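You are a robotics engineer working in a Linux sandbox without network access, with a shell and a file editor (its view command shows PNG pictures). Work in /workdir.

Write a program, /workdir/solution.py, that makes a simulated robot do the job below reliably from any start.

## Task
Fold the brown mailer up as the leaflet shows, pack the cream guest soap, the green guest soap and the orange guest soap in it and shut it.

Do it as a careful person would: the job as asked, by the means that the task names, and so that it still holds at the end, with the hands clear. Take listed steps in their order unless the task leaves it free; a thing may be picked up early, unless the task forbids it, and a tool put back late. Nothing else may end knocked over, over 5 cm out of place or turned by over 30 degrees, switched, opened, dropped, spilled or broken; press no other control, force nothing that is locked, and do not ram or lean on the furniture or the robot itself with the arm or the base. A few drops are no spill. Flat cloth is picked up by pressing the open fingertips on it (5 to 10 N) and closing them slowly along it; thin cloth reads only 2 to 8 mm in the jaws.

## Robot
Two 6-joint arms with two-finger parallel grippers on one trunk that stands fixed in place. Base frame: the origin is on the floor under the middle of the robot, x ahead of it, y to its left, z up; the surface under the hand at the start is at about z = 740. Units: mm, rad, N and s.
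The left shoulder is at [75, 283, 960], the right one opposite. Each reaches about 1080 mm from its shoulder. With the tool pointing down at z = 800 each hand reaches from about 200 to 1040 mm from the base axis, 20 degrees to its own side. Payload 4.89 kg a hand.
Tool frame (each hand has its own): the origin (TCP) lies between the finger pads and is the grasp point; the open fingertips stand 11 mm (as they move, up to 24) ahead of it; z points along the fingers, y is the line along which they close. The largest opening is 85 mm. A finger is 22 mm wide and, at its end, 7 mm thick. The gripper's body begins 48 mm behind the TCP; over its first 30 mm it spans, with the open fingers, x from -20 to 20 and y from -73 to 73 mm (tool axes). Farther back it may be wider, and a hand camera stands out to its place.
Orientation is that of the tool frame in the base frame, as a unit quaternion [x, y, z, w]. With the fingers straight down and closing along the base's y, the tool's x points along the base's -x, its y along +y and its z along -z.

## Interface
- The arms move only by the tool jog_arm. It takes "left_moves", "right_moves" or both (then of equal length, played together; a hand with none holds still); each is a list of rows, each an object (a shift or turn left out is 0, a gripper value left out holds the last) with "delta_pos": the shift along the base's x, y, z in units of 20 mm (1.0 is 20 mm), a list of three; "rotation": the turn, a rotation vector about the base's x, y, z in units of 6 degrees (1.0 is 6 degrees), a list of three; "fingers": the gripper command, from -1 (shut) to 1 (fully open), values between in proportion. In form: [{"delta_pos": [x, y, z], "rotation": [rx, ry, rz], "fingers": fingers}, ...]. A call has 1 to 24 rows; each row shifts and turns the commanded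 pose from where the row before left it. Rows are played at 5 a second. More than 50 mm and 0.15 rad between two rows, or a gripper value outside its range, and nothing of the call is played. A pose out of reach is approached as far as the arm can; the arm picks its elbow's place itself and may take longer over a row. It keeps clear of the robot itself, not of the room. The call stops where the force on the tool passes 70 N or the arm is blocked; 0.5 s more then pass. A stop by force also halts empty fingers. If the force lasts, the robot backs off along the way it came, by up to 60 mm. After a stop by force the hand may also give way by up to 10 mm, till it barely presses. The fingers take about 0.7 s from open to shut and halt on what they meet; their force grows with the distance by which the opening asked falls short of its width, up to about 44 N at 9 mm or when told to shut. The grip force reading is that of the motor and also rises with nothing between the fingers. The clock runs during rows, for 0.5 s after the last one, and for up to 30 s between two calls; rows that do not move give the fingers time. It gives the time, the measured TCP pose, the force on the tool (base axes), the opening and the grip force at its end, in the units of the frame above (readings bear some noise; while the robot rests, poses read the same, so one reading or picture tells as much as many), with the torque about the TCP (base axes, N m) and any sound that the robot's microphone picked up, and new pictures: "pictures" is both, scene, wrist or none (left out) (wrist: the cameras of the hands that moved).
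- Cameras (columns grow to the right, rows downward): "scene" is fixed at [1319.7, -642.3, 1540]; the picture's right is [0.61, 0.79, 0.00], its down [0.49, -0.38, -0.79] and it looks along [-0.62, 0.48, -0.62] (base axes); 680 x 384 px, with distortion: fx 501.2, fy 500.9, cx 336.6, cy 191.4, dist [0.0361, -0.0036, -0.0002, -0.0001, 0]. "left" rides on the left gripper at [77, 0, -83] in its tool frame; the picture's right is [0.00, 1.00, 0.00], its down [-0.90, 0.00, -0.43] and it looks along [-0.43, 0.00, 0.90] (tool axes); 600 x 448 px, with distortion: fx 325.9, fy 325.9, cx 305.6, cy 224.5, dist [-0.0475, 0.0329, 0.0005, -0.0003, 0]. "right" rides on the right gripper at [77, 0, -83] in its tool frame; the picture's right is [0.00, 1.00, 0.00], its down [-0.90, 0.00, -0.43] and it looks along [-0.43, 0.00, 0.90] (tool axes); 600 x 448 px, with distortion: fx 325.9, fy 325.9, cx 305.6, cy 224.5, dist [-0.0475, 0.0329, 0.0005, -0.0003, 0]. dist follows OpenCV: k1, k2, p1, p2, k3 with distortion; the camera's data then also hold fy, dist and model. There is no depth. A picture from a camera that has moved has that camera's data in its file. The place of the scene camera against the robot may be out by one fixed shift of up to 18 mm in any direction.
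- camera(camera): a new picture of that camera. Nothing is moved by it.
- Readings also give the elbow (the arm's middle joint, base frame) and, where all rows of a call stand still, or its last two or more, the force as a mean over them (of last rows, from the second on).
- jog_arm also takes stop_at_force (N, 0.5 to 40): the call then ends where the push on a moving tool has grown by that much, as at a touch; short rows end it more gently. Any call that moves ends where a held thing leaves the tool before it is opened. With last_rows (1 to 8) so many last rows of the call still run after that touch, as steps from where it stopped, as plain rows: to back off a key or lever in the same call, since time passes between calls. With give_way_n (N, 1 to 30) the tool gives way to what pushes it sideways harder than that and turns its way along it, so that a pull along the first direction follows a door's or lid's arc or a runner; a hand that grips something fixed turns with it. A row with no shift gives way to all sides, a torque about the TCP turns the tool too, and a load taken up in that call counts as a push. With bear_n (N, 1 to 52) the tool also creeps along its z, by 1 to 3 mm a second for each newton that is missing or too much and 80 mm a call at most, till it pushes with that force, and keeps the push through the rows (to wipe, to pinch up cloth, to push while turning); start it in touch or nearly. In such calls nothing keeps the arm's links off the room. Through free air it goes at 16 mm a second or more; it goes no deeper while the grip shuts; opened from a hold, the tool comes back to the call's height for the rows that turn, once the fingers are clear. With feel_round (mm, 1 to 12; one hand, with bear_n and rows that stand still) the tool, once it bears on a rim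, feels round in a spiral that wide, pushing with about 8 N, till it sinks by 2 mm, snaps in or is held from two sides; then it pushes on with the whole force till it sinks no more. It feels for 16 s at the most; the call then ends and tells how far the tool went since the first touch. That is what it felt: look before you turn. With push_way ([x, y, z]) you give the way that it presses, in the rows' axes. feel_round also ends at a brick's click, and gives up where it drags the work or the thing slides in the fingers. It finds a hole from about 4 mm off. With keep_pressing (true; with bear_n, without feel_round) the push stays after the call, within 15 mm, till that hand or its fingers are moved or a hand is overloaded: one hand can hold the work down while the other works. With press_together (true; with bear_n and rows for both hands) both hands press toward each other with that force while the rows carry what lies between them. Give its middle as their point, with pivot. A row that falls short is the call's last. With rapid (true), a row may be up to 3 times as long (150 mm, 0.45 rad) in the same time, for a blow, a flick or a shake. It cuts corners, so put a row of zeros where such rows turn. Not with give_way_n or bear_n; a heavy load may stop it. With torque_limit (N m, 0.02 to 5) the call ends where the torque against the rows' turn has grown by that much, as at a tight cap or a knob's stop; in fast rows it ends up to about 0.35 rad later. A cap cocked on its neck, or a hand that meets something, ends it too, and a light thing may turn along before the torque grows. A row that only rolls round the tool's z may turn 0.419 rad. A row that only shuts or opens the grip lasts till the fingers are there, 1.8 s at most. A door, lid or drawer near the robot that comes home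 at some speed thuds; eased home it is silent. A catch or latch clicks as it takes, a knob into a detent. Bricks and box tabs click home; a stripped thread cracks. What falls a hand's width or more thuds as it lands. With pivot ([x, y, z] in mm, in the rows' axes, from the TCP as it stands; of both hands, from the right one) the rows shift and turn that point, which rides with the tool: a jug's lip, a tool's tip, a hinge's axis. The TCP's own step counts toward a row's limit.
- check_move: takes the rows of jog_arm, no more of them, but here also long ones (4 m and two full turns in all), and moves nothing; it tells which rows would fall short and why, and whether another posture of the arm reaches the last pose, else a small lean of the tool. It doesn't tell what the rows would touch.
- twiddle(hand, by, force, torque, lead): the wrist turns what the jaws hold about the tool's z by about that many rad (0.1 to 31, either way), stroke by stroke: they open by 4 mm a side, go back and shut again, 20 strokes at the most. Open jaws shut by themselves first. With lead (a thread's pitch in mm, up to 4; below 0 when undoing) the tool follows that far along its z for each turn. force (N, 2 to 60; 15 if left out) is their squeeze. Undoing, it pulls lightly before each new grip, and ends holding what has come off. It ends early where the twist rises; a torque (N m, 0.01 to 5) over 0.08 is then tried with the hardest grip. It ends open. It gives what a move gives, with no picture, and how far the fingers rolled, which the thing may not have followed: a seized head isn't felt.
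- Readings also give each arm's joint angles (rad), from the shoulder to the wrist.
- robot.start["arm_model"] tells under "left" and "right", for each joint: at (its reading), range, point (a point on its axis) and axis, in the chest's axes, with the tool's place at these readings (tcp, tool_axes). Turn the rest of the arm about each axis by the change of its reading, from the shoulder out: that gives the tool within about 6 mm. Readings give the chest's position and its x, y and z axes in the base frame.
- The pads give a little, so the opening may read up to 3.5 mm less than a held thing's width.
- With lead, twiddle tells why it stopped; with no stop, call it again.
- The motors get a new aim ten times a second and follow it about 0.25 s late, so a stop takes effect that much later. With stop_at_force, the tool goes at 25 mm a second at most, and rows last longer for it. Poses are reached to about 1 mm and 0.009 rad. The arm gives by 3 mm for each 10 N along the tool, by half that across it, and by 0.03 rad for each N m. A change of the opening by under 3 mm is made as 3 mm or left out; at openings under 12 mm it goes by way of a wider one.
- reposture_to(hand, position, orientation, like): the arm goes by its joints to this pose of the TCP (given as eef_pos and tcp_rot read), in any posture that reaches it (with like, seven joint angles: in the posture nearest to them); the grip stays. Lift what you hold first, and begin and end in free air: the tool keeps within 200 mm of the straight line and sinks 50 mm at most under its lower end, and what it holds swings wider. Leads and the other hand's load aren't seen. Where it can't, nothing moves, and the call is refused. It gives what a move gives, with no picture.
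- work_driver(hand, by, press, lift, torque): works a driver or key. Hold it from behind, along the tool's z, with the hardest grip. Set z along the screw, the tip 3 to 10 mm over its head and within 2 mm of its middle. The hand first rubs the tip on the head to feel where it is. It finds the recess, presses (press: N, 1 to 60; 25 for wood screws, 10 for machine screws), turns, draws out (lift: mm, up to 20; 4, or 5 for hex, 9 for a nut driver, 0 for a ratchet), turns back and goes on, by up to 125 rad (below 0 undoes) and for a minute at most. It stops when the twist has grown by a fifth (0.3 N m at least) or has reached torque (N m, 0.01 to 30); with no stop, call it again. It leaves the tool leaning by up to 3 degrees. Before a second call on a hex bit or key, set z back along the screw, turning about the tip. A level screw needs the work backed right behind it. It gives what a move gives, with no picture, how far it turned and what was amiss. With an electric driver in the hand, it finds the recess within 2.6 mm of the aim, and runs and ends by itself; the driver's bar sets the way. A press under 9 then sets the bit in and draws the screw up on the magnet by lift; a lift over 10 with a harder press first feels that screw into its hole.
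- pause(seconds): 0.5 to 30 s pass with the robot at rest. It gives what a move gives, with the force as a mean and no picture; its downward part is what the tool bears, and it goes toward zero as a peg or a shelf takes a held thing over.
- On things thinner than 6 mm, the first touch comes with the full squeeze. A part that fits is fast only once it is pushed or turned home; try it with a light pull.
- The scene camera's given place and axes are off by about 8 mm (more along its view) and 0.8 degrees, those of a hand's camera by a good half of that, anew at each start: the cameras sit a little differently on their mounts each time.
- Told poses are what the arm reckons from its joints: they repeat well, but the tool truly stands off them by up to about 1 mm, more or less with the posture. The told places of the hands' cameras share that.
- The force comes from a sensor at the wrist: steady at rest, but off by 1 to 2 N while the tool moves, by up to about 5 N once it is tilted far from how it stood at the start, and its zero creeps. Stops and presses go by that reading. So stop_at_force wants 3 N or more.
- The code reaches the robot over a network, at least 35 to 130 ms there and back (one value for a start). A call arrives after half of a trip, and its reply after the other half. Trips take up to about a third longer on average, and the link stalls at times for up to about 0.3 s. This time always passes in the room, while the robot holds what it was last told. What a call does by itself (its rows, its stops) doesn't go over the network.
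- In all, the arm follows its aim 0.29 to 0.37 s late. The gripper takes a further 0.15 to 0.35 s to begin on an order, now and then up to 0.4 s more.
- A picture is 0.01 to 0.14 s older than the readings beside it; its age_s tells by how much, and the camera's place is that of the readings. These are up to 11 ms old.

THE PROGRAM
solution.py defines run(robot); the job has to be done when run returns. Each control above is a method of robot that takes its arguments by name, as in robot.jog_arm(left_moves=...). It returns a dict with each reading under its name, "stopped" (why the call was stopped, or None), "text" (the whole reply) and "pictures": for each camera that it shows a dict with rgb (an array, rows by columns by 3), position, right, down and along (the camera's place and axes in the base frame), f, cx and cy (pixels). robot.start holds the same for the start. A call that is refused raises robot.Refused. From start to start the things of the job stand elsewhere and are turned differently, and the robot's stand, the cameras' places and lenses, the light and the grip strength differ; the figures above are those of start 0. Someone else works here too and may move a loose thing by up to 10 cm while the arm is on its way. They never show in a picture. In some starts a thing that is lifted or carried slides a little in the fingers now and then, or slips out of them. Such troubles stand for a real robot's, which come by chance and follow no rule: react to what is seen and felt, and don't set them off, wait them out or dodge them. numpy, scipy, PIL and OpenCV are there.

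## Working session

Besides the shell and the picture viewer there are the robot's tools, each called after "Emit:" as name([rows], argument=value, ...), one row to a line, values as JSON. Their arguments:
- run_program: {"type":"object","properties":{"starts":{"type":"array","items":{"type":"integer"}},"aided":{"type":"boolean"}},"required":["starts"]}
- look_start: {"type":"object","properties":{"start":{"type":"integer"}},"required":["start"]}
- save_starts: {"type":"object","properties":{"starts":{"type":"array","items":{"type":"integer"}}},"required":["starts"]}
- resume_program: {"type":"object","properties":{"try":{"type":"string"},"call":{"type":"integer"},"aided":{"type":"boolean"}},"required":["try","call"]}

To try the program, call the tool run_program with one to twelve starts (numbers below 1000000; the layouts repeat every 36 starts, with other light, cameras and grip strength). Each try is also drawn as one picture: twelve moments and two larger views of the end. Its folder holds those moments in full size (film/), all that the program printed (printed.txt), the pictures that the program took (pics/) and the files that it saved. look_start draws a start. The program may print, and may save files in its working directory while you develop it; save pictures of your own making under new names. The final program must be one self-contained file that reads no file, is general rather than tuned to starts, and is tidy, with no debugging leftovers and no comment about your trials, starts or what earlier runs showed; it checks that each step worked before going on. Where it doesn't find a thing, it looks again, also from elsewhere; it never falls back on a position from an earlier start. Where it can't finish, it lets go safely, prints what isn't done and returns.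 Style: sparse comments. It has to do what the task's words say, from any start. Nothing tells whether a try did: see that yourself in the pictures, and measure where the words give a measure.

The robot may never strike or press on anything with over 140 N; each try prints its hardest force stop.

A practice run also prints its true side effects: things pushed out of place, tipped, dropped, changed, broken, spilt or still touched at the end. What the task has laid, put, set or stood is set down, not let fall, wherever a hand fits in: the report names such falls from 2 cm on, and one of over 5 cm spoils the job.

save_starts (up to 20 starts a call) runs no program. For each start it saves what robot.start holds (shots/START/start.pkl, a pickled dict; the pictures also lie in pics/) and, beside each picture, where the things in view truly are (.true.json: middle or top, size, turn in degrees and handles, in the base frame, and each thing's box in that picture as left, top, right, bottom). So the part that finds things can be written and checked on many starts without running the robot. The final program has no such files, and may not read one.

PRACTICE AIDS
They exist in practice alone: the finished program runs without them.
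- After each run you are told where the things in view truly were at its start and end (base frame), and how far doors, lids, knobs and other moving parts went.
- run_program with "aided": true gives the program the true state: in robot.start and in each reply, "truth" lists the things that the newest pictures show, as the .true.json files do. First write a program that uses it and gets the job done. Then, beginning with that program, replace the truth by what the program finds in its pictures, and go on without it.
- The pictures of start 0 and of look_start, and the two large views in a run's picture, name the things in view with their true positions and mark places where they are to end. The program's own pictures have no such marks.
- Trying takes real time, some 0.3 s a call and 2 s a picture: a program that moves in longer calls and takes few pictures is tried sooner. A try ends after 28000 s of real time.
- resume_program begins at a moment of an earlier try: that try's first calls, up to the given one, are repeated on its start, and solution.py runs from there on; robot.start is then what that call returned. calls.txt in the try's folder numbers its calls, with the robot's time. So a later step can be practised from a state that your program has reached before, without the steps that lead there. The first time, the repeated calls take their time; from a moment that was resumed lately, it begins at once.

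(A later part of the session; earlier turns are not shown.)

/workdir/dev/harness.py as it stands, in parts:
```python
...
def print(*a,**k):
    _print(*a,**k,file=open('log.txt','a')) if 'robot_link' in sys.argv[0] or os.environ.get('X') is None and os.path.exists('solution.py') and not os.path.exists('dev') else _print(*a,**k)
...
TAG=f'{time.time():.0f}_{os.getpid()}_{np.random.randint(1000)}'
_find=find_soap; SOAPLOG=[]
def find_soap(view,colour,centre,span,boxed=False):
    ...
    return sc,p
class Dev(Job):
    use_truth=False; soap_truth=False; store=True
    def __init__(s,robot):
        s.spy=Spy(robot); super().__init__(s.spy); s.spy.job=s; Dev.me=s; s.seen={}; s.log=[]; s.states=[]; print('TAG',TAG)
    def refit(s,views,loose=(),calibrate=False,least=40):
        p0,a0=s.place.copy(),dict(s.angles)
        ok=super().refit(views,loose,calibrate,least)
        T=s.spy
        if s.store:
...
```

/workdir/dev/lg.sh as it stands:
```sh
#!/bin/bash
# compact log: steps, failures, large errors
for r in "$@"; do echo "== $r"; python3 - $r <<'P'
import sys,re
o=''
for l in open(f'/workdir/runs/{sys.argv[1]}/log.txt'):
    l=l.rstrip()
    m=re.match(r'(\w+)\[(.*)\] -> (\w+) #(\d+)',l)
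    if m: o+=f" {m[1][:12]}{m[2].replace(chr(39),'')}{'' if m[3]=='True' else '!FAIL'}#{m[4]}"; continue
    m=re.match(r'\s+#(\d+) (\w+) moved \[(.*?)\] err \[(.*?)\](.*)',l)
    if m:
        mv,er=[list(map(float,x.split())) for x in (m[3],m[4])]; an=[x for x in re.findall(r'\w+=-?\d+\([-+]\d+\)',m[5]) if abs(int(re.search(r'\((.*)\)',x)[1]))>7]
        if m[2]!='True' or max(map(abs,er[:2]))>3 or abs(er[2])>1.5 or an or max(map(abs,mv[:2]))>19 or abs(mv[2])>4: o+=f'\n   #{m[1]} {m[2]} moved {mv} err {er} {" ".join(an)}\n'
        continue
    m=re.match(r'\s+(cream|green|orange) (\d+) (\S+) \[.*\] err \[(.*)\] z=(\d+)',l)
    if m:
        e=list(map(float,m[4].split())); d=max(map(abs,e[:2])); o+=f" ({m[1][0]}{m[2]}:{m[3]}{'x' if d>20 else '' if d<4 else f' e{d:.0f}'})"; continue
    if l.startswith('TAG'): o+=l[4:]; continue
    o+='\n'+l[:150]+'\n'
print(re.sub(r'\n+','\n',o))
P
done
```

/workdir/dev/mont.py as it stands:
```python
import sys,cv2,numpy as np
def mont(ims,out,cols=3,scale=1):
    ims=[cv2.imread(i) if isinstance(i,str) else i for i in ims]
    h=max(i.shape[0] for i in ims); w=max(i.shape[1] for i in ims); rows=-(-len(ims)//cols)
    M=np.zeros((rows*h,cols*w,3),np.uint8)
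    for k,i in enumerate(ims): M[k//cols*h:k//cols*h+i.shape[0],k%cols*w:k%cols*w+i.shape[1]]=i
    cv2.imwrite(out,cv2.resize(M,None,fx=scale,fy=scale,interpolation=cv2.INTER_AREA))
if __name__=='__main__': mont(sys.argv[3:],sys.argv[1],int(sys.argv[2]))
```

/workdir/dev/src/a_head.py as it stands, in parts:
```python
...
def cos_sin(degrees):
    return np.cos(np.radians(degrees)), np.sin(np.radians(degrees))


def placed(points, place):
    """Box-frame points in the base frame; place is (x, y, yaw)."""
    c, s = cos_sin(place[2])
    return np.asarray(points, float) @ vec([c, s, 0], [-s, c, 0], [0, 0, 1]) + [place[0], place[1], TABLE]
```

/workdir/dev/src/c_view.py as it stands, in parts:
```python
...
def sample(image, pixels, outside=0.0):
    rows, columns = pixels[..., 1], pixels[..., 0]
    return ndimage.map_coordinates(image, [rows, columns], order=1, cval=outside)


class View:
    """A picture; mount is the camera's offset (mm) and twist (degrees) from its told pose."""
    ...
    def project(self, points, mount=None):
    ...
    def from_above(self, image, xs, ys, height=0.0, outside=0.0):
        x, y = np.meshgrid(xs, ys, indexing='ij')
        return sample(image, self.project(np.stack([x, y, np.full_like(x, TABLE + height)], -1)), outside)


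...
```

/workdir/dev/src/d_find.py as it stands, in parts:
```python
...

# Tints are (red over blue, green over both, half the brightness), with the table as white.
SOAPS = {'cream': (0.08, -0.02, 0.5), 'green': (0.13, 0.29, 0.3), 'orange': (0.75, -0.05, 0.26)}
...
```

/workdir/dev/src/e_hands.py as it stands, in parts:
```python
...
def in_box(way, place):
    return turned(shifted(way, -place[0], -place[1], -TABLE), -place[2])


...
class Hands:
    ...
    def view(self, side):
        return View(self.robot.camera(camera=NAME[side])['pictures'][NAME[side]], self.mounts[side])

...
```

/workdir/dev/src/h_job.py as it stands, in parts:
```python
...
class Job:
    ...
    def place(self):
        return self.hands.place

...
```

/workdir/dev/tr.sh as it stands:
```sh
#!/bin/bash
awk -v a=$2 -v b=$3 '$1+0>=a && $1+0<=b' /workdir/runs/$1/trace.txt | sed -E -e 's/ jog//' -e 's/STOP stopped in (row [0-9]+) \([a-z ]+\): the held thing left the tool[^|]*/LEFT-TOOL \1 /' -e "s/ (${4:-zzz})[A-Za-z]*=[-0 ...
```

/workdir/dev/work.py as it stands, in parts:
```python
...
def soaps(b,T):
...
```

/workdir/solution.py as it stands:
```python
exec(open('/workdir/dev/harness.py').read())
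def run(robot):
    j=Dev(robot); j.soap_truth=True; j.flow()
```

```bash
cd /workdir; dev/lg.sh 057_start0 057_start2 057_start5 057_start20
```

```text
== 057_start0
1798403851_6203_107 survey#12 bring_blank#45 raise_back_w#64 raise_front_#95 square_back_#113 make_room#124
   #143 True moved [1.2, -1.2, -0.5] err [-0.6, 1.7, 0.4] back=82(+10)
 fold_ears-1#144
   STOP 152 stopped in row 9 (left hand): the force on the tool passed its limit at 70 N (the readings are from after the stop); the commanded pose is
  BLOCKED fold_side #152 stopped in row 9 (left hand): the force on the tool passed its limit at 70 N (the readings are from
   #165 True moved [0.8, -1.6, -0.4] err [-0.9, 1.6, 0.4] back=82(+10)
   #210 True moved [0.9, -0.6, -0.4] err [-6.5, 3.3, -1.3] 
 fold_side-1#211 make_room#221 fold_ears1#241 fold_side1#285 make_room#285 (c70:0.19x) (c240:0.63) (c130:0.63) (c70:0.37) packcream#305 (g70:0.14x) (g240:0.82) (g130:0.75) (g70:0.37) packgreen#325 (c70:0.38) (g70:0.33) (o70:0.10x) (o240:0.76) (o130:0.78) (o70:0.48) pack_betweenorange#347 fold_wing1#364 fold_wing-1#381 shut_lid#402
DONE

== 057_start2
1798403852_6215_537 survey#12 bring_blank#46 raise_back_w#65 raise_front_#96 square_back_#114 make_room#124 fold_ears-1#144
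   #188 True moved [0.3, 0.1, -0.1] err [-4.1, 0.8, -1.6] 
 fold_side-1#189 make_room#199 fold_ears1#219
   #262 True moved [-3.0, -1.4, 1.4] err [4.8, 0.1, 0.5] 
 fold_side1#263 make_room#263
   #265 True moved [0.5, 0.4, -0.7] err [-3.1, -0.4, 0.8] 
 (c70:0.08x) (c240:0.73) (c130:0.71)
   #283 True moved [3.1, 0.4, -0.8] err [-3.1, -0.2, 0.9] 
 (c70:0.58) packcream#283 (g70:0.17x) (g240:0.81) (g130:0.75) (g70:0.17x) packgreen#303
   #305 True moved [3.0, 0.4, -0.9] err [-3.1, -0.4, 0.9] 
 (c70:0.57) (g70:0.17x)
   #307 True moved [3.1, 0.4, -0.9] err [-3.1, -0.4, 0.9] 
 (o70:0.12x) (o240:0.83) (o130:0.78)
   #325 True moved [3.1, 0.4, -0.9] err [-3.2, -0.5, 0.9] 
 (o70:0.50) pack_betweenorange#325 fold_wing1#341 fold_wing-1#358 shut_lid#379
DONE

== 057_start5
1798403853_6223_289
   #12 True moved [1.8, 1.8, 0.1] err [-3.3, -1.9, -0.0] 
 survey#12 bring_blank#45 raise_back_w#64 raise_front_#91 square_back_#109
   #119 True moved [-0.7, 2.0, 0.0] err [-4.7, -1.7, -1.4] 
 make_room#120
   #139 True moved [5.7, 1.7, 1.4] err [-1.7, -1.8, -0.1] back=82(+10)
 fold_ears-1#140
   STOP 173 stopped in row 3 (left hand): the force on the tool passed its limit at 70 N (the readings are from after the stop); the commanded pose is
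  BLOCKED fold_side #173 stopped in row 3 (left hand): the force on the tool passed its limit at 70 N (the readings are from
   #187 True moved [1.4, 0.7, 0.5] err [-0.7, 0.5, -0.4] back=84(+8)
   #210 True moved [0.7, 0.5, 0.4] err [-5.0, -1.1, -1.5] 
 fold_side-1#211 make_room#221 fold_ears1#241 fold_side1#284 make_room#294 (c70:0.14x) (c240:0.61) (c130:0.70)
   STOP 308 stopped in row 9 (left hand): the force on the tool changed by as much as was asked; the commanded pose now lies on the row's line, as far
 (c70:0.48) packcream#316 (g70:0.20x) (g240:0.81) (g130:0.76) (g70:0.47) packgreen#337 (c70:0.47) (g70:0.46) (o70:-0.03x) (o240:0.78) (o130:0.74) (o70:0.54) pack_betweenorange#360 fold_wing1#377 fold_wing-1#394
   #414 True moved [1.7, 0.9, -0.5] err [-0.0, -0.8, 0.3] lid=52(+86)
 shut_lid#415
DONE

== 057_start20
1798403851_6207_620 survey#12 bring_blank#46 raise_back_w#65 raise_front_#92 square_back_#110 make_room#120
   #139 True moved [1.4, -0.2, -0.1] err [0.0, 0.4, 0.0] back=82(+14)
 fold_ears-1#140
   #184 True moved [1.0, 0.6, -0.0] err [-11.2, 1.0, -3.2] 
 fold_side-1#185 make_room#185 fold_ears1#205
   #248 True moved [-2.1, -1.7, 1.8] err [2.8, 9.4, -1.7] 
 fold_side1#249 make_room#249 (c70:0.18x) (c240:0.57 e8) (c130:0.47 e9)
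   STOP 258 stopped in row 10 (left hand): the force on the tool changed by as much as was asked; the commanded pose now lies on the row's line, as fa
 (c70:0.19x) (c240:0.72) (c130:0.54)
   STOP 274 stopped in row 6 (left hand): the force on the tool changed by as much as was asked; the commanded pose now lies on the row's line, as far
 (c70:0.19x) (c240:0.65) (c130:0.62) (c70:0.63) packcream#300 (g70:0.19x) (g240:0.82) (g130:0.75) (g70:0.23) packgreen#320 (c70:0.62) (g70:0.24) (o70:0.10x) (o240:0.76) (o130:0.73) (o70:0.52) pack_betweenorange#342 fold_wing1#359 fold_wing-1#376 shut_lid#397
DONE
```

View /workdir/runs/057_start0/film.png

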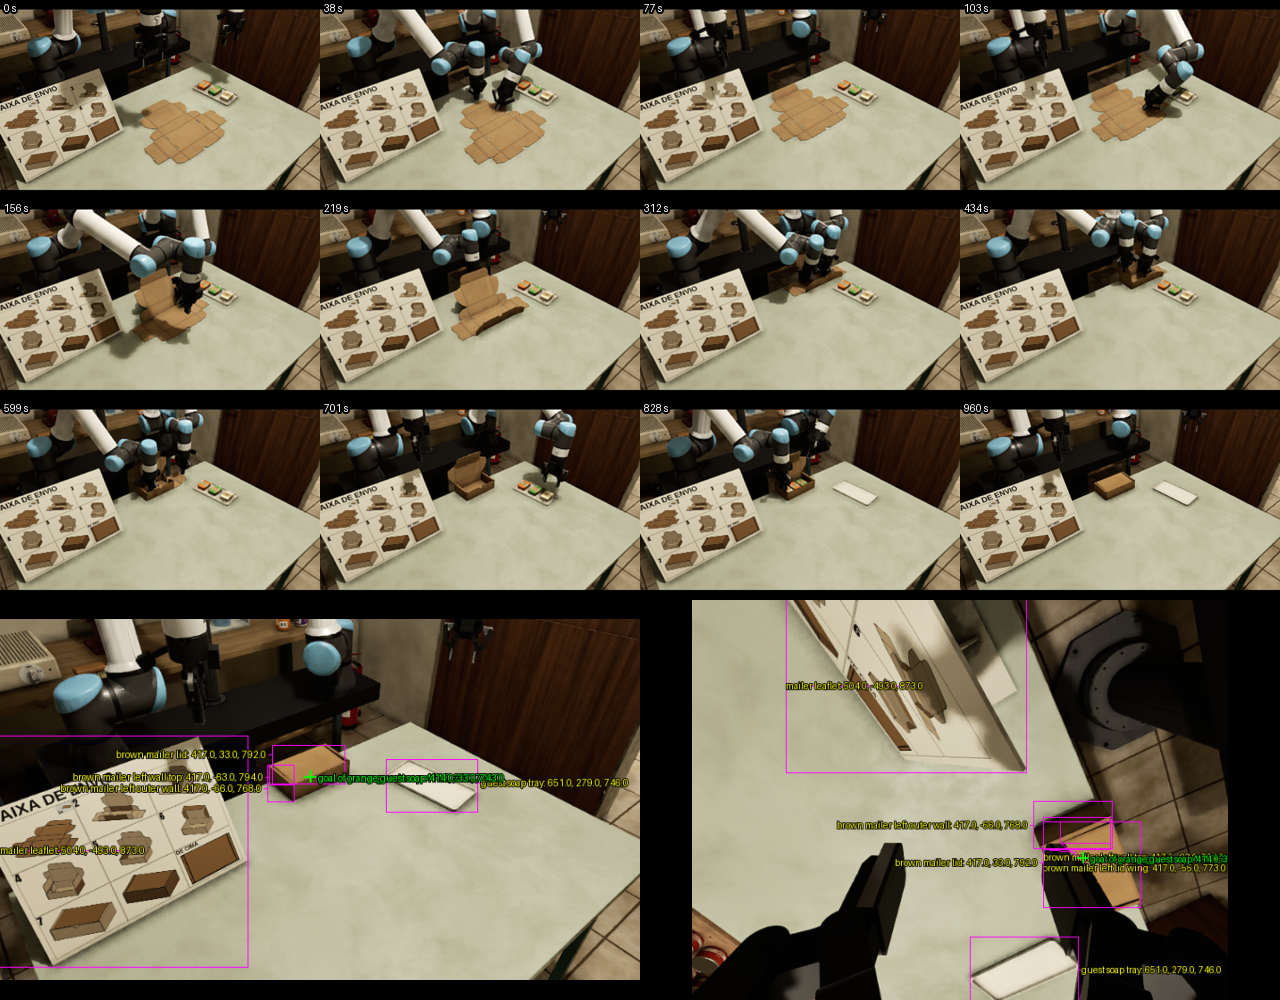

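```bash
cd /workdir; dev/tr.sh 057_start5 396 412 '[LR](front|back|outer|top|inner)' 200; echo; dev/tr.sh 057_start0 386 396 '[LR](front|back|outer|top|inner)' 200; grep -E "^  #(376|393|414) " runs/057_start5/log.txt
```

```text
396 t=971 L[8 102 64 -90 0 20] w45.4 F(0 0 0) r[55 -319 330 60 -0 0] w59.2 F(0 -0 0)  | Lwing=88 front=90 back=90 flap=28 Rwing=86 d=[0.7 0.9 0.5]
397 t=974 L[9 102 54 -90 0 21] w48.3 F(-4 -1 43) r[54 -319 330 60 -0 0] w59.2 F(-0 0 -0)  | Lwing=88 front=90 back=90 flap=28 d=[0.7 0.9 0.5]
398 t=978 l[9 102 54 -90 0 21] w48.3 F(-5 -0 44) R[-48 0 230 -0 0 0] w0.0 F(0 0 0)  | Lwing=88 flap=28 front=90 back=90 Rwing=86 d=[ 1.7  0.9 -0.5]
399 t=981 l[9 102 54 -90 0 21] w48.3 F(-4 -0 42) R[1 0 170 -0 0 0] w0.0 F(0 1 3)  | flap=77 Lwing=88 lid=6 Rwing=86 front=90 back=90 d=[ 1.7  0.9 -0.5]
400 t=983 l[9 102 54 -90 0 21] w48.3 F(-5 -1 43) R[55 0 101 -0 15 -0] w0.0 F(2 1 4)  | Lwing=88 flap=99 lid=44 front=90 Rwing=87 d=[ 1.7  0.9 -0.5]
401 t=985 l[9 102 54 -90 0 21] w48.6 F(-4 -0 42) R[60 0 64 -0 20 -0] w0.0 F(4 -0 2)  | flap=109 Lwing=88 front=90 lid=63 Rwing=88 d=[ 1.7  0.9 -0.5]
402 t=986 l[9 102 54 -90 0 21] w48.6 F(-4 -0 42) R[62 -0 51 -0 20 -0] w0.0 F(3 1 1)  | flap=108 Lwing=88 front=90 lid=66 Rwing=88 d=[ 1.7  0.9 -0.5]
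403 t=988 l[9 102 54 -90 0 21] w48.3 F(-4 0 42) R[34 0 121 -0 0 0] w0.0 F(1 -0 1)  | Lwing=88 flap=68 lid=52 Rwing=88 front=89 back=91 d=[ 1.7  0.9 -0.5]
404 t=990 l[9 102 54 -90 0 21] w48.6 F(-5 0 42) R[34 0 67 -0 0 0] w0.0 F(1 -0 2)  | Lwing=88 lid=82 flap=58 front=89 Rwing=88 d=[ 1.7  0.9 -0.5]
405 t=992 l[9 102 54 -90 0 21] w48.6 F(-4 1 42) R[35 0 58 -0 -0 -0] w0.0 F(-2 -2 18)  | Lwing=89 lid=87 flap=37 front=91 Rwing=89 d=[ 1.7  0.9 -0.5]
406 pau t=1000 l[9 102 54 -90 -0 21] w48.6 F(-4 1 41) r[35 0 58 -0 -0 -0] w0.0 F(-1 -2 16)  | Lwing=89 lid=87 flap=34 front=92 Rwing=89 d=[ 1.7  0.9 -0.5]
407 t=1002 l[9 102 54 -90 0 21] w48.6 F(-4 1 41) R[34 0 150 -0 0 0] w0.0 F(0 -0 -0)  | Lwing=88 flap=46 lid=54 front=91 back=91 Rwing=88 d=[ 1.7  0.9 -0.5]
408 t=1003 L[8 118 120 -90 -0 20] w44.8 F(0 0 -1) r[35 1 150 -0 0 0] w0.0 F(0 0 -0)  LEFT-TOOL row 3 | flap=46 Lwing=88 lid=52 Rwing=88 front=91 d=[ 1.7  0.9 -0.5]
409 t=1004 L[8 133 159 -90 -0 20] w44.8 F(-0 -0 -0) R[35 -0 150 -0 0 0] w0.0 F(0 0 -0)  | flap=46 lid=52 Lwing=88 Rwing=88 front=91 d=[ 1.7  0.9 -0.5]
410 t=1008 L[49 519 237 -60 0 -0] w60.2 F(0 -0 0) r[35 -0 150 -0 0 0] w0.0 F(-0 0 0)  | flap=46 lid=52 Rwing=88 Lwing=88 front=91 back=91 d=[ 1.7  0.9 -0.5]
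411 t=1011 l[49 518 240 -60 -0 -0] w59.5 F(1 -1 0) R[46 0 243 -0 16 -0] w84.8 F(0 -0 -0)  | flap=46 lid=52 Rwing=88 Lwing=88 front=91 d=[ 1.7  0.9 -0.5]

386 t=925 l[8 102 53 -90 0 21] w48.0 F(-6 1 37) R[2 -1 169 0 -0 -0] w0.0 F(1 -1 4)  | flap=77 Lwing=86 lid=7 Rwing=86 front=90 back=90 d=[ 0.8 -0.8 -0.7]
387 t=928 l[8 102 53 -90 0 21] w48.0 F(-6 1 37) R[56 -2 100 -0 14 -0] w0.0 F(3 -2 4)  | Lwing=88 flap=98 lid=46 front=90 Rwing=87 d=[ 0.8 -0.8 -0.7]
388 t=929 l[8 102 53 -90 0 21] w48.0 F(-6 1 37) R[61 -1 62 -0 19 -0] w0.0 F(5 -0 3)  | flap=107 Lwing=89 front=90 lid=65 Rwing=88 d=[ 0.8 -0.8 -0.7]
389 t=930 l[8 102 53 -90 0 21] w48.0 F(-6 1 37) R[63 -1 49 -0 19 -0] w0.0 F(3 0 2)  | flap=105 Lwing=89 front=90 lid=71 Rwing=88 d=[ 0.8 -0.8 -0.7]
390 t=932 l[9 102 53 -90 0 21] w48.0 F(-4 0 36) R[35 -1 120 0 -0 0] w0.0 F(1 -0 0)  | Lwing=89 flap=102 lid=71 front=90 Rwing=88 back=91 d=[ 0.8 -0.8 -0.7]
391 t=934 l[9 102 53 -90 0 21] w48.0 F(-4 0 37) R[35 -1 66 0 -0 0] w0.0 F(1 -0 3)  | Lwing=89 lid=83 flap=96 front=90 Rwing=88 d=[ 0.8 -0.8 -0.7]
392 t=936 l[9 102 53 -90 0 21] w48.0 F(-4 0 36) R[35 -1 52 -0 -0 0] w0.0 F(2 -0 7)  | lid=92 Lwing=89 flap=88 front=90 back=91 Rwing=89 d=[ 0.8 -0.8 -0.7]
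393 pau t=944 l[9 102 53 -90 0 21] w48.0 F(-4 0 36) r[35 -1 52 -0 -0 0] w0.0 F(2 -1 7)  | lid=92 Lwing=89 flap=88 front=90 back=91 Rwing=89 d=[ 0.8 -0.8 -0.7]
394 t=946 l[9 102 53 -90 0 21] w48.0 F(-4 0 36) R[34 -1 149 -0 -0 0] w0.0 F(1 -0 0)  | Lwing=89 lid=92 flap=88 front=90 back=91 d=[ 0.8 -0.8 -0.7]
395 t=947 L[7 120 126 -90 0 20] w45.6 F(-1 -1 -0) r[35 -1 149 -0 -0 0] w0.0 F(0 -0 0)  LEFT-TOOL row 3 | Lwing=89 lid=92 front=90 flap=88 Rwing=89 d=[ 0.8 -0.8 -0.7]
396 t=949 L[8 133 160 -90 -0 20] w45.6 F(-1 -1 0) R[34 -0 151 -0 -0 0] w0.0 F(0 0 0)  | lid=92 front=90 flap=88 Lwing=89 Rwing=89 d=[ 0.8 -0.8 -0.7]
  #376 True moved [-2.9 -0.5  0.8] err [-1.2 -1.3 -0.3] lid=-2(+1) | Lwing=88 Rtop=92 Rinner=87 
  #393 True moved [ 0.2  2.3 -0.7] err [-0.7 -0.9 -0.5] lid=-1(+1) | Rwing=86 
  #414 True moved [ 1.7  0.9 -0.5] err [-0.  -0.8  0.3] lid=52(+86) | flap=46 back=91 front=91 
```

```bash
cd /workdir; dev/tr.sh 057_start0 149 152 '[LR](front|back|wing)|flap|lid' 200; echo; dev/tr.sh 057_start5 168 174 '[LR](front|back|wing)|flap|lid' 220; echo;  dev/tr.sh 057_start5 303 312 '[LR]|flap|lid|front|back' 160; echo; dev/tr.sh 057_start20 254 262 '[LR]|flap|lid|front|back' 160; grep -E "cream" runs/057_start20/log.txt | head -8
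```

```text
149 t=360 l[5 36 4 -90 7 5] w0.0 F(-5 1 39) R[0 -229 76 90 0 -0] w0.0 F(0 0 0)  | front=82 back=82 d=[ 1.6 -1.7 -0.4]
150 t=362 l[5 36 4 -90 7 5] w0.0 F(-5 1 39) R[-0 -229 11 90 0 -0] w0.0 F(0 -0 0)  | front=82 back=82 d=[ 1.6 -1.7 -0.4]
151 t=362 l[5 36 4 -90 7 5] w0.0 F(-5 1 39) R[-1 -227 5 90 0 -0] w0.0 F(0 -0 0)  | front=82 back=82 d=[ 1.6 -1.7 -0.4]
152 t=365 l[5 37 4 -90 7 5] w0.0 F(-0 -1 4) R[-0 -221 -0 90 0 1] w0.0 F(0 -0 -0)  STOP stopped in row 9 (left hand): the force on the tool passed its limit at 70 N (the readings | front=82 back=82 d=[

168 t=419 l[6 36 3 -90 7 5] w0.0 F(-1 2 38) R[-1 -104 45 180 -0 -0] w59.5 F(0 0 2)  | Rtop=67 Router=85 Rinner=60 front=83 back=83 d=[1.7 2.8 0.1]
169 t=421 l[6 36 3 -90 7 5] w0.0 F(-0 2 37) R[-0 -81 44 180 0 -0] w41.6 F(-1 -1 0)  | Rtop=68 Rinner=55 Router=85 front=83 back=83 d=[1.7 2.8 0.1]
170 t=424 l[6 36 3 -90 7 5] w0.0 F(-1 2 38) R[-0 -82 30 180 0 -0] w33.9 F(-0 0 1)  | Rtop=76 Rinner=63 Router=87 front=83 back=83 d=[1.7 2.8 0.1]
171 t=426 l[6 36 4 -90 7 5] w0.0 F(0 -1 4) R[-1 -87 17 180 0 -0] w22.4 F(-1 -0 0)  LEFT-TOOL row 5 | Rinner=76 Router=89 Rtop=85 front=84 back=84 d=[1.7 1.8 0.1]
172 t=427 L[6 36 3 -90 7 6] w0.0 F(-1 2 38) R[-0 -87 14 180 -0 -0] w22.1 F(0 1 1)  | Rinner=77 Router=89 Rtop=86 front=84 back=84 d=[1.7 1.8 0.1]
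173 t=428 l[6 35 4 -90 7 5] w0.0 F(-0 1 3) R[1 -90 15 180 -0 -0] w9.3 F(-2 -2 4)  STOP stopped in row 3 (left hand): the force on the tool passed its limit at 70 N (the readings | Rinner=111 Router=90 Rtop=69 front=84 ba
174 t=431 l[6 36 4 -90 7 5] w0.0 F(-1 -0 5) R[-0 -90 162 180 -0 -1] w39.0 F(-0 -0 -0)  | front=84 back=84 Rinner=109 d=[1.7 4.8 0.1]

303 t=750 L[247 196 13 1 -8 0] w64.3 F(-2 -1 8) r[45 -320 332 60 -0 -0] w60.2 F(0 0 -0)  | d=[ 0.   1.  -0.4]
304 t=752 L[246 196 17 2 -8 0] w46.1 F(-1 -0 6) r[45 -320 332 60 -0 -0] w60.2 F(0 0 -0)  | d=[ 0.   1.  -0.4]
305 t=758 L[147 -23 43 -158 6 -0] w46.1 F(0 0 -1) r[46 -319 332 60 -0 -0] w60.2 F(0 0 -0)  | d=[ 0.   1.  -0.4]
306 t=759 L[134 -53 44 -180 8 -0] w46.1 F(0 0 -0) r[45 -319 332 60 -0 -0] w60.2 F(0 0 -0)  | d=[ 0.   1.  -0.4]
307 t=761 L[6 -39 81 -180 8 12] w46.1 F(0 -0 -0) r[46 -319 332 60 -0 -0] w60.2 F(0 -0 -0)  | d=[ 0.   1.  -0.4]
308 t=765 L[-3 -53 16 -180 8 12] w46.1 F(-0 1 1) r[45 -319 332 60 -0 -0] w60.2 F(0 0 0)  STOP stopped in row 9 (left hand): the force on the tool changed by as 
309 t=766 l[-3 -53 16 -180 8 12] w46.1 F(-0 0 2) R[47 -320 330 60 -0 -0] w60.2 F(-0 0 -0)  | d=[ 0.   1.  -0.4]
310 t=768 L[-3 -54 13 -180 8 12] w54.1 F(0 1 0) r[47 -320 330 60 -0 -0] w60.2 F(-0 0 -0)  | d=[ 0.  -1.  -0.4]
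311 t=769 L[1 -46 44 -180 8 12] w54.1 F(0 -0 -0) r[47 -320 330 60 -0 -0] w60.2 F(-0 0 0)  | d=[ 0.  -1.  -0.4]
312 t=770 L[13 -30 123 -180 8 12] w54.1 F(0 0 -0) r[47 -320 330 60 -0 -0] w60.2 F(-0 0 -1)  | d=[ 0.  -1.  -0.4]

254 t=643 L[223 161 244 -152 7 4] w64.4 F(-0 -1 -0) r[-50 -308 329 58 0 0] w59.6 F(1 -1 -0)  | d=[-0.6  0.6 -0.1]
255 t=644 L[207 152 119 -152 7 4] w64.4 F(-0 -1 0) r[-50 -308 329 58 0 0] w59.6 F(0 -0 -0)  | d=[-0.6  0.6 -0.1]
257 t=646 L[209 154 84 -152 7 4] w64.4 F(0 -0 0) r[-50 -308 329 58 0 0] w59.6 F(1 0 0)  | d=[-0.6  0.6 -0.1]
258 t=650 L[203 149 27 -152 6 4] w64.4 F(-0 -0 2) r[-50 -308 329 58 0 0] w59.6 F(1 -0 0)  STOP stopped in row 10 (left hand): the force on the tool changed by a
259 t=650 l[202 150 27 -152 7 4] w64.4 F(-0 -0 3) R[-51 -308 330 58 0 0] w59.6 F(0 0 -1)  | d=[-0.6  0.6 -0.1]
260 t=652 L[203 150 34 -152 7 4] w33.6 F(-1 -1 1) r[-51 -308 329 58 0 0] w59.6 F(0 0 -0)  | d=[-0.6  0.6 -0.1]
261 t=654 L[212 157 113 -152 7 4] w63.7 F(-0 -1 -1) r[-51 -308 329 58 0 0] w59.6 F(-0 0 -0)  | d=[-0.6  0.6 -0.1]
262 t=655 L[226 166 248 -152 7 4] w63.7 F(-1 -0 -0) r[-51 -308 329 58 0 0] w59.6 F(0 0 0)  | d=[-0.6  0.6 -0.1]
  cream 70 0.18 [ 16.3 -46.6 -88.1] err [-177.4 -192.6  -24. ] z=755 tilt=0
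  cream 240 0.57 [193.3 144.6  27.9] err [ -7.5   4.8 -88. ] z=755 tilt=0
  cream 130 0.47 [199.4 148.4  27.9] err [ -1.5   8.8 -88. ] z=755 tilt=0
  cream 70 0.19 [ 16.3 -46.6 -88.1] err [-177.4 -191.8  -24. ] z=755 tilt=0
  cream 240 0.72 [198.1 138.5 -62.1] err [-2.5 -0.2  2. ] z=755 tilt=0
  cream 130 0.54 [200.1 140.5 -64.1] err [-0.5  1.8  0. ] z=755 tilt=0
  cream 70 0.19 [ 16.3 -48.6 -88.1] err [-116.3  -52.7  -88. ] z=751 tilt=0
  cream 240 0.65 [133.8  -0.8   3.9] err [-0.6 -0.6  4. ] z=751 tilt=0
```

```bash
cd /workdir; cat > dev/soap_box.py <<'E'
exec(open('/workdir/dev/harness.py').read())
ims=[]
def crop(e,p):
    v=View(*e['view']); c=v.project(vec([*p,765]))[0].astype(int)
    im=np.pad(np.asarray(v.data['rgb']),((100,100),(130,130),(0,0)))[c[1]+20:c[1]+180,c[0]+20:c[0]+240]
    return cv2.resize(im,(385,280),interpolation=cv2.INTER_CUBIC)
for tag in sys.argv[1:]:
    for f in sorted(glob.glob(f'/workdir/dev/data/soap{tag}*.pkl')):
        L=pickle.load(open(f,'rb'))
        e=[e for e in L if e['boxed']][-1]; ims.append(crop(e,e['place'][:2]))
for e in L[1:3]: ims.append(crop(e,e['truth'][:2]))
cv2.imwrite('/workdir/dev/out.png',np.vstack([np.hstack(ims[:3]),np.hstack(ims[3:6])])[...,::-1])
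E
dev/py dev/soap_box.py 1798403851_6203 1798403852_6215 1798403853_6223 1798403851_6207
```

```text
(no output)
```

View /workdir/dev/out.png

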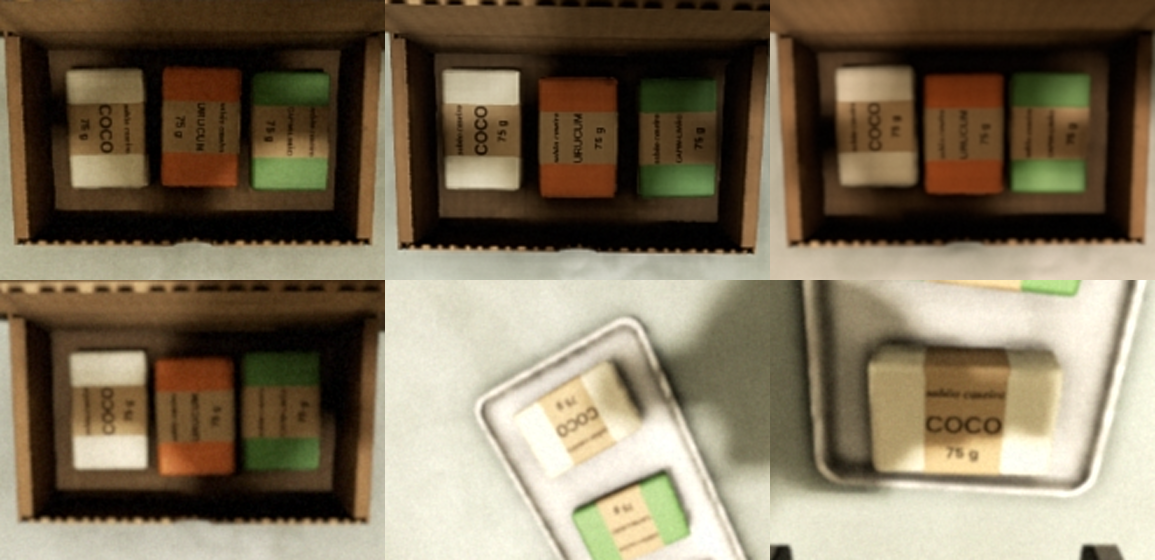

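```bash
cd /workdir; cat dev/soap_test.py; ls dev/data/soap*; python3 - <<'E'
s=open('dev/src/d_find.py').read()
a=s.index("# Tints are (red over blue")
s=s[:a].rstrip()+'''


# Tints are (red over blue, green over both), with the table as white.
SOAPS = {'cream': (0.08, -0.02), 'green': (0.13, 0.29), 'orange': (0.75, -0.05)}
BAND_TINT, TRAY_TINT = (0.31, 0.01), (0.0, -0.04)


def match_soap(view, centre, span, colour_match):
    """The best score for a soap's banded top near centre, and its place with the yaw of its length.

    colour_match(rgb) gives a function that scores every spot from masks of the ends, the band and the whole window.
    """
    cell, half = (2.0, 25) if span < 150 else (3.0, 17)
    xs, ys = (centre[i] + np.arange(-span - 52, span + 53, cell) for i in (0, 1))
    white = np.percentile(view.rgb[(view.lit > 0) & (view.brown < view.table + 0.03)], 75, axis=0)
    rgb = np.dstack([view.from_above(view.rgb[..., i] / white[i], xs, ys, 25) for i in range(3)]).astype(np.float32)
    colour_score = colour_match(rgb)
    down, across = np.gradient(np.log(cv2.GaussianBlur(rgb, (0, 0), 0.6) + 0.1), cell, axis=(0, 1))
    edges = ((down + 1j * across) ** 2).sum(2)
    edges /= np.abs(edges) + 0.02 ** 2
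    x, y = np.mgrid[-half:half + 1, -half:half + 1] * cell
    best = (-np.inf, None)
    for yaw in range(-90, 90, int(2 * cell)):
        c, s = cos_sin(yaw)
        along, across = np.abs(c * x + s * y), np.abs(c * y - s * x)
        top, band = (np.clip(0.5 - d / cell, 0, 1) for d in (np.maximum(along - 35, across - 23), along - 17))
        ends, seams, sides = (np.clip(1 - np.abs(d) / cell, 0, 1) for d in (along - 35, along - 17, across - 23))
        lines = (ends + 1.5 * seams) * (across < 21) - sides * (along < 33)
        score = 0.6 * colour_score(top * (1 - band), top * band, (along < 42) & (across < 30))
        score += 0.4 * cv2.filter2D((edges * (c - 1j * s) ** 2).real, -1, lines / np.abs(lines).sum())
        score = score[half:-half, half:-half]
        i, j = np.unravel_index(score.argmax(), score.shape)
        if score[i, j] > best[0]:
            best = score[i, j], vec(xs[i + half], ys[j + half], yaw)
    return best


def mean_over(image, mask):
    return cv2.filter2D(image, -1, mask / mask.sum())


def find_soap(view, colour, centre, span):
    """A soap on the tray or the table."""
    def colour_match(rgb):
        tints = (rgb @ vec([1, -0.5], [0, 1], [-1, -0.5])).astype(np.float32)
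        apart = {name: np.linalg.norm(tints - tint, axis=2) for name, tint in {**SOAPS, 'band': BAND_TINT}.items()}
        foreign = [apart[name] < apart['band'] - 0.06 for name in ('green', 'orange') if name != colour]
        unfit = ((rgb.max(2) < 0.2) | np.any(foreign, 0)).astype(np.float32)

        def score(ends, band, window):
            pattern = ends[..., None] * (vec(*SOAPS[colour]) - TRAY_TINT) + band[..., None] * (vec(*BAND_TINT) - TRAY_TINT)
            pattern -= pattern[window].mean(0)
            energy = (pattern[window] ** 2).sum(1).mean()
            spread = (mean_over(tints ** 2, window) - mean_over(tints, window) ** 2).sum(2)
            match = sum(cv2.filter2D(tints[..., i], -1, pattern[..., i] * window / window.sum()) for i in (0, 1))
            gain = np.clip(match / energy, 0.3, 1.25)
            return (2 * gain * match - gain ** 2 * energy) / (spread + 0.05 * energy) - 2 * mean_over(unfit, ends + band)
        return score
    return match_soap(view, centre, span, colour_match)


def find_packed(view, colour, place):
    """A soap in the shade of the box, told by how its colour differs from the card's."""
    def colour_match(rgb):
        x, y = np.indices(rgb.shape[:2]) * 2.0 - len(rgb) + 1
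        c, s = cos_sin(place[2])
        inside = (np.abs(c * x + s * y) < 54) & (np.abs(c * y - s * x) < 90)
        red, green, blue = np.log(cv2.GaussianBlur(rgb, (0, 0), 0.8) + 0.04).transpose(2, 0, 1)
        greener, bluer, brighter = (d - np.percentile(d[inside], 50) for d in (green - red, blue - red, red))
        own = {'cream': (bluer > 0.25) & (greener < 0.55) & (brighter > 0.25), 'green': greener > 0.55,
               'orange': (greener < -0.2) & (brighter > 0)}[colour]
        own = (own & inside).astype(np.float32)
        return lambda ends, band, window: 1.5 * (mean_over(own, ends) - mean_over(own, window - ends)) - 0.5
    return match_soap(view, place[:2], 70, colour_match)
'''
open('dev/src/d_find.py','w').write(s)
h=open('dev/harness.py').read()
a=h.index("_find=find_soap"); b=h.index("class Dev(Job)")
h=h[:a]+'''_find=find_soap; _packed=find_packed; SOAPLOG=[]
def soaplog(r,view,colour,centre,span,boxed):
    sc,p=r
    if hasattr(Dev,'me'):
        T=Dev.me.spy.soaps.get(colour)
        SOAPLOG.append(dict(view=(view.data,view.mount.copy()),colour=colour,centre=centre,span=span,boxed=boxed,truth=T,all=dict(Dev.me.spy.soaps),place=Dev.me.place.copy(),found=(sc,p))); pickle.dump(SOAPLOG,open(f'/workdir/dev/data/soap{TAG}.pkl','wb'))
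        e='' if T is None else f'err {vec(*(p[:2]-T[:2]),(p[2]-T[3]+90)%180-90)} z={T[2]:.0f} tilt={T[4]:.0f}'
        print(f'  {colour} {span} {sc:.2f}',in_box(vec(*p[:2],0,p[2],0,0,0),Dev.me.place)[[0,1,3]],e)
    return r
def find_soap(view,colour,centre,span): return soaplog(_find(view,colour,centre,span),view,colour,centre,span,False)
def find_packed(view,colour,place): return soaplog(_packed(view,colour,place),view,colour,place[:2],70,True)
'''+h[b:]
open('dev/harness.py','w').write(h)
E
cat > dev/soap_log_test.py <<'E'
exec(open('/workdir/dev/harness.py').read())
R={}
for f in sorted(glob.glob(f'/workdir/dev/data/soap{sys.argv[1] if len(sys.argv)>1 else ""}*.pkl')):
  for e in pickle.load(open(f,'rb')):
    T=e['truth']
    if T is None: continue
    v=View(*e['view']); sc,p=_packed(v,e['colour'],e['place']) if e['boxed'] else _find(v,e['colour'],e['centre'],e['span'])
    there=np.abs(T[:2]-e['centre']).max()<e['span']+(0 if e['boxed'] else 5)
    d=np.linalg.norm(p[:2]-T[:2]); a=abs((p[2]-T[3]+90)%180-90)
    R.setdefault((e['span'],e['colour'],there),[]).append(f'{sc:.2f}'+(f'[{d:.0f},{a:.0f}]' if there and (d>4 or a>5) else ''))
for k in sorted(R): print(k,*R[k])
E
dev/py dev/soap_log_test.py
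```

```text
exec(open('/workdir/dev/harness.py').read())
np.set_printoptions(precision=2)
st={c:[] for c in list(SOAPS)+['band']}; t0=time.time(); ims=[]
for k in range(36):
    S=pickle.load(open(f'shots/{k}/start.pkl','rb')); T={}
    for f in glob.glob(f'shots/{k}/pics/*.true.json'):
        J=json.load(open(f)); J=J if isinstance(J,list) else J.get('things',J)
        for t in J: T[t['name']]=t
    v=View(S['pictures']['left'],np.zeros(6)); o=[]
    pale=v.rgb[(v.lit>0)&(v.brown<v.table+.03)]; W=np.percentile(pale,75,axis=0)
    for c in sys.argv[1:]:
        t=T[c+' guest soap']; sc,p=find_soap(v,c,vec(*T['green guest soap']['centre'][:2])+[-40,-60],260)
        e=p-[*t['centre'][:2],t['yaw']]; e[2]=(e[2]+90)%180-90
        o.append(f'{sc:.2f}'+('!' if np.hypot(*e[:2])>22 or abs(e[2])>8 else ' ')+f'({e[0]:.0f},{e[1]:.0f},{e[2]:.0f})')
        v2=View(S['pictures']['left'],np.zeros(6)); px=v.project(placed([(a,b,h) for a in(-40,40) for b in(-28,28) for h in(3,26)],p))
        m=np.zeros(v.brown.shape,np.uint8); cv2.fillConvexPoly(m,cv2.convexHull(px.astype(np.int32)),1); v2.rgb[m>0]=W*[.95,.9,.95]
        s2,p2=find_soap(v2,c,vec(*T['green guest soap']['centre'][:2])+[-40,-60],260); o.append(f'/{s2:.2f}')
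        if c=='cream':
            xs,ys=p2[0]+np.arange(-60,60,1.),p2[1]+np.arange(-60,60,1.); ims.append(np.dstack([v2.from_above(v2.rgb[...,c],xs,ys,26) for c in(2,1,0)]).astype(np.uint8))
        if 0:
            for n,pts in ((c,[(26,0,25),(-26,0,25)]),('band',[(13,15,25),(-13,-15,25)])):
                px=v.project(placed(pts,p)); r,g,b=[sample(v.rgb[...,i],px).mean()/W[i] for i in range(3)]; st[n].append((r-b,g-(r+b)/2))
    print(k,*o,end=' | ' if k%2==0 else '\n')
from mont import mont; mont(ims,'v/m2.png',12)
print(time.time()-t0)
dev/data/soap1798400066_4731.pkl
dev/data/soap1798400435_4890.pkl
dev/data/soap1798400571_5026.pkl
dev/data/soap1798402641_5681_603.pkl
dev/data/soap1798402641_5689_479.pkl
dev/data/soap1798403851_6203_107.pkl
dev/data/soap1798403851_6207_620.pkl
dev/data/soap1798403852_6215_537.pkl
dev/data/soap1798403853_6223_289.pklTraceback (most recent call last):
  File "<string>", line 1, in <module>
    import sys; sys.path.insert(0,'dev'); sys.argv=sys.argv[1:]; __name__='__main__'; exec(open('dev/soap_log_test.py').read())
                                                                                      ~~~~^^^^^^^^^^^^^^^^^^^^^^^^^^^^^^^^^^^^^
  File "<string>", line 7, in <module>
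KeyError: 'boxed'
```

```bash
cd /workdir; sed -i "s/    T=e\['truth'\]/    T=e['truth']; e.setdefault('boxed',e['span']==70)/" dev/soap_log_test.py; dev/py dev/soap_log_test.py; dev/py dev/soap_test.py cream | sed -E 's/ +/ /g' | tr '\n' '|'
```

```text
0 0.60 (-2,2,2) /0.31 | 1 0.64 (-3,-6,-3) /0.28|2 0.68 (-14,-10,2) /0.26 | 3 0.66 (1,1,4) /0.33|4 0.57 (6,-9,4) /0.25 | 5 0.67 (-8,8,1) /0.30|6 0.68 (0,8,-3) /0.31 | 7 0.74 (0,-4,-1) /0.28|8 0.74 (9,7,-1) /0.22 | 9 0.69 (6,6,2) /0.32|10 0.63 (-6,-2,1) /0.36 | 11 0.65 (0,1,3) /0.26|12 0.64 (7,-5,-3) /0.26 | 13 0.67 (-2,3,0) /0.31|14 0.60 (5,-4,-3) /0.34 | 15 0.71 (4,-8,-2) /0.23|16 0.71 (5,-7,0) /0.25 | 17 0.72 (0,4,2) /0.31|18 0.71 (3,-1,-1) /0.28 | 19 0.69 (-13,-8,-3) /0.34|20 0.32 (-4,-1,2) /0.32 | 21 0.74 (1,-6,0) /0.26|22 0.74 (-5,-1,-3) /0.32 | 23 0.66 (12,8,-2) /0.36|24 0.29!(-2,16,23) /0.27 | 25 0.65 (3,5,-3) /0.31|26 0.69 (-3,-6,-1) /0.28 | 27 0.69 (5,-4,-1) /0.27|28 0.64 (6,-1,1) /0.27 | 29 0.65 (-4,1,-3) /0.30|30 0.28!(14,-93,25) /0.29 | 31 0.70 (-2,3,1) /0.29|32 0.75 (0,-1,4) /0.28 | 33 0.31!(-103,-170,-5) /0.43|34 0.75 (12,-4,-1) /0.31 | 35 0.73 (3,-4,-2) /0.35|35.528122663497925|Traceback (most recent call last):
  File "<string>", line 1, in <module>
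    import sys; sys.path.insert(0,'dev'); sys.argv=sys.argv[1:]; __name__='__main__'; exec(open('dev/soap_log_test.py').read())
                                                                                      ~~~~^^^^^^^^^^^^^^^^^^^^^^^^^^^^^^^^^^^^^
  File "<string>", line 7, in <module>
KeyError: 'place'
```

```bash
cd /workdir; sed -i "s/    if T is None: continue/    if T is None or 'place' not in e: continue/" dev/soap_log_test.py; dev/py dev/soap_log_test.py
```

```text
(70, 'cream', np.False_) -0.12 -0.11 -0.08 -0.13 -0.14 -0.13 0.04 0.14
(70, 'cream', np.True_) 0.75 0.79 0.73 0.56 0.75 0.81 0.76 0.79 0.77 0.75
(70, 'green', np.False_) 0.03 0.04 0.00 0.03 0.02 0.03
(70, 'green', np.True_) 0.06 0.41 0.23 0.25 0.08 0.03[103,0] 0.50 0.38 0.11 0.14
(70, 'orange', np.False_) 0.00 0.03 0.02 0.02
(70, 'orange', np.True_) 0.76 0.69 0.77 0.77
(130, 'cream', np.True_) 0.57 0.65 0.61 0.50 0.57 0.61 0.66 0.66
(130, 'green', np.True_) 0.71 0.72 0.73 0.73 0.74 0.74
(130, 'orange', np.True_) 0.74 0.74 0.73 0.75
(240, 'cream', np.True_) 0.52 0.69 0.61 0.48 0.63 0.62 0.69 0.61
(240, 'green', np.False_) 0.31 0.10
(240, 'green', np.True_) 0.71 0.15[195,7] 0.14[9,7] 0.45 0.13[201,1] 0.13[101,89] 0.78 0.15[50,89] 0.12[55,89] 0.52 0.03[117,7] -0.04[342,71] 0.74 0.73 0.75 0.76
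(240, 'orange', np.True_) 0.71 0.72 0.76 0.77
```

```bash
cd /workdir; cat > dev/soap_feat.py <<'E'
exec(open('/workdir/dev/harness.py').read())
np.set_printoptions(precision=2)
for f in sorted(glob.glob(f'/workdir/dev/data/soap{sys.argv[1]}*.pkl')):
  L=[e for e in pickle.load(open(f,'rb')) if e.get('boxed') and 'place' in e]
  if not L: continue
  e=L[-1]; v=View(*e['view']); white = np.percentile(v.rgb[(v.lit > 0) & (v.brown < v.table + 0.03)], 75, axis=0)
  def feat(P):
      px=v.project(P); r,g,b=[np.log(sample(v.rgb[...,i],px)/white[i]+.04) for i in range(3)]; return np.stack([g-r,b-r,r],1)
  G=np.mgrid[-54:55:3,-90:91:3,25:26].reshape(3,-1).T; F=feat(placed(G,e['place'])); m=np.median(F,0); o=f'{m}'
  for c in SOAPS:
      sc,p=_packed(v,c,e['place']); Q=feat(placed([(x,y,25) for x in(-29,-23,23,29) for y in(-16,0,16)],p))-m
      o+=f' {c[0]} {Q.min(0)}{Q.max(0)}'
  print(o)
E
dev/py dev/soap_feat.py 17984038
```

```text
[-0.29 -0.66 -1.03] c [0.14 0.22 0.56][0.24 0.53 1.12] g [ 0.49  0.01 -0.56][0.61 0.49 0.69] o [-0.53 -1.24  0.26][-0.35 -0.52  0.75]
[-0.27 -0.61 -1.  ] c [0.21 0.46 0.97][0.24 0.57 1.13] g [ 0.52  0.07 -0.76][0.59 0.35 0.16] o [-0.46 -0.89  0.37][-0.15 -0.28  1.  ]
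[-0.27 -0.6  -1.23] c [0.18 0.35 1.1 ][0.22 0.5  1.31] g [ 0.51  0.04 -0.65][0.6  0.45 0.68] o [-0.46 -0.98  0.49][-0.42 -0.78  0.78]
[-0.26 -0.62 -0.98] c [0.14 0.28 0.53][0.2  0.49 0.98] g [ 0.48  0.14 -0.56][0.58 0.49 0.63] o [-0.47 -0.97  0.24][-0.42 -0.76  0.57]
```

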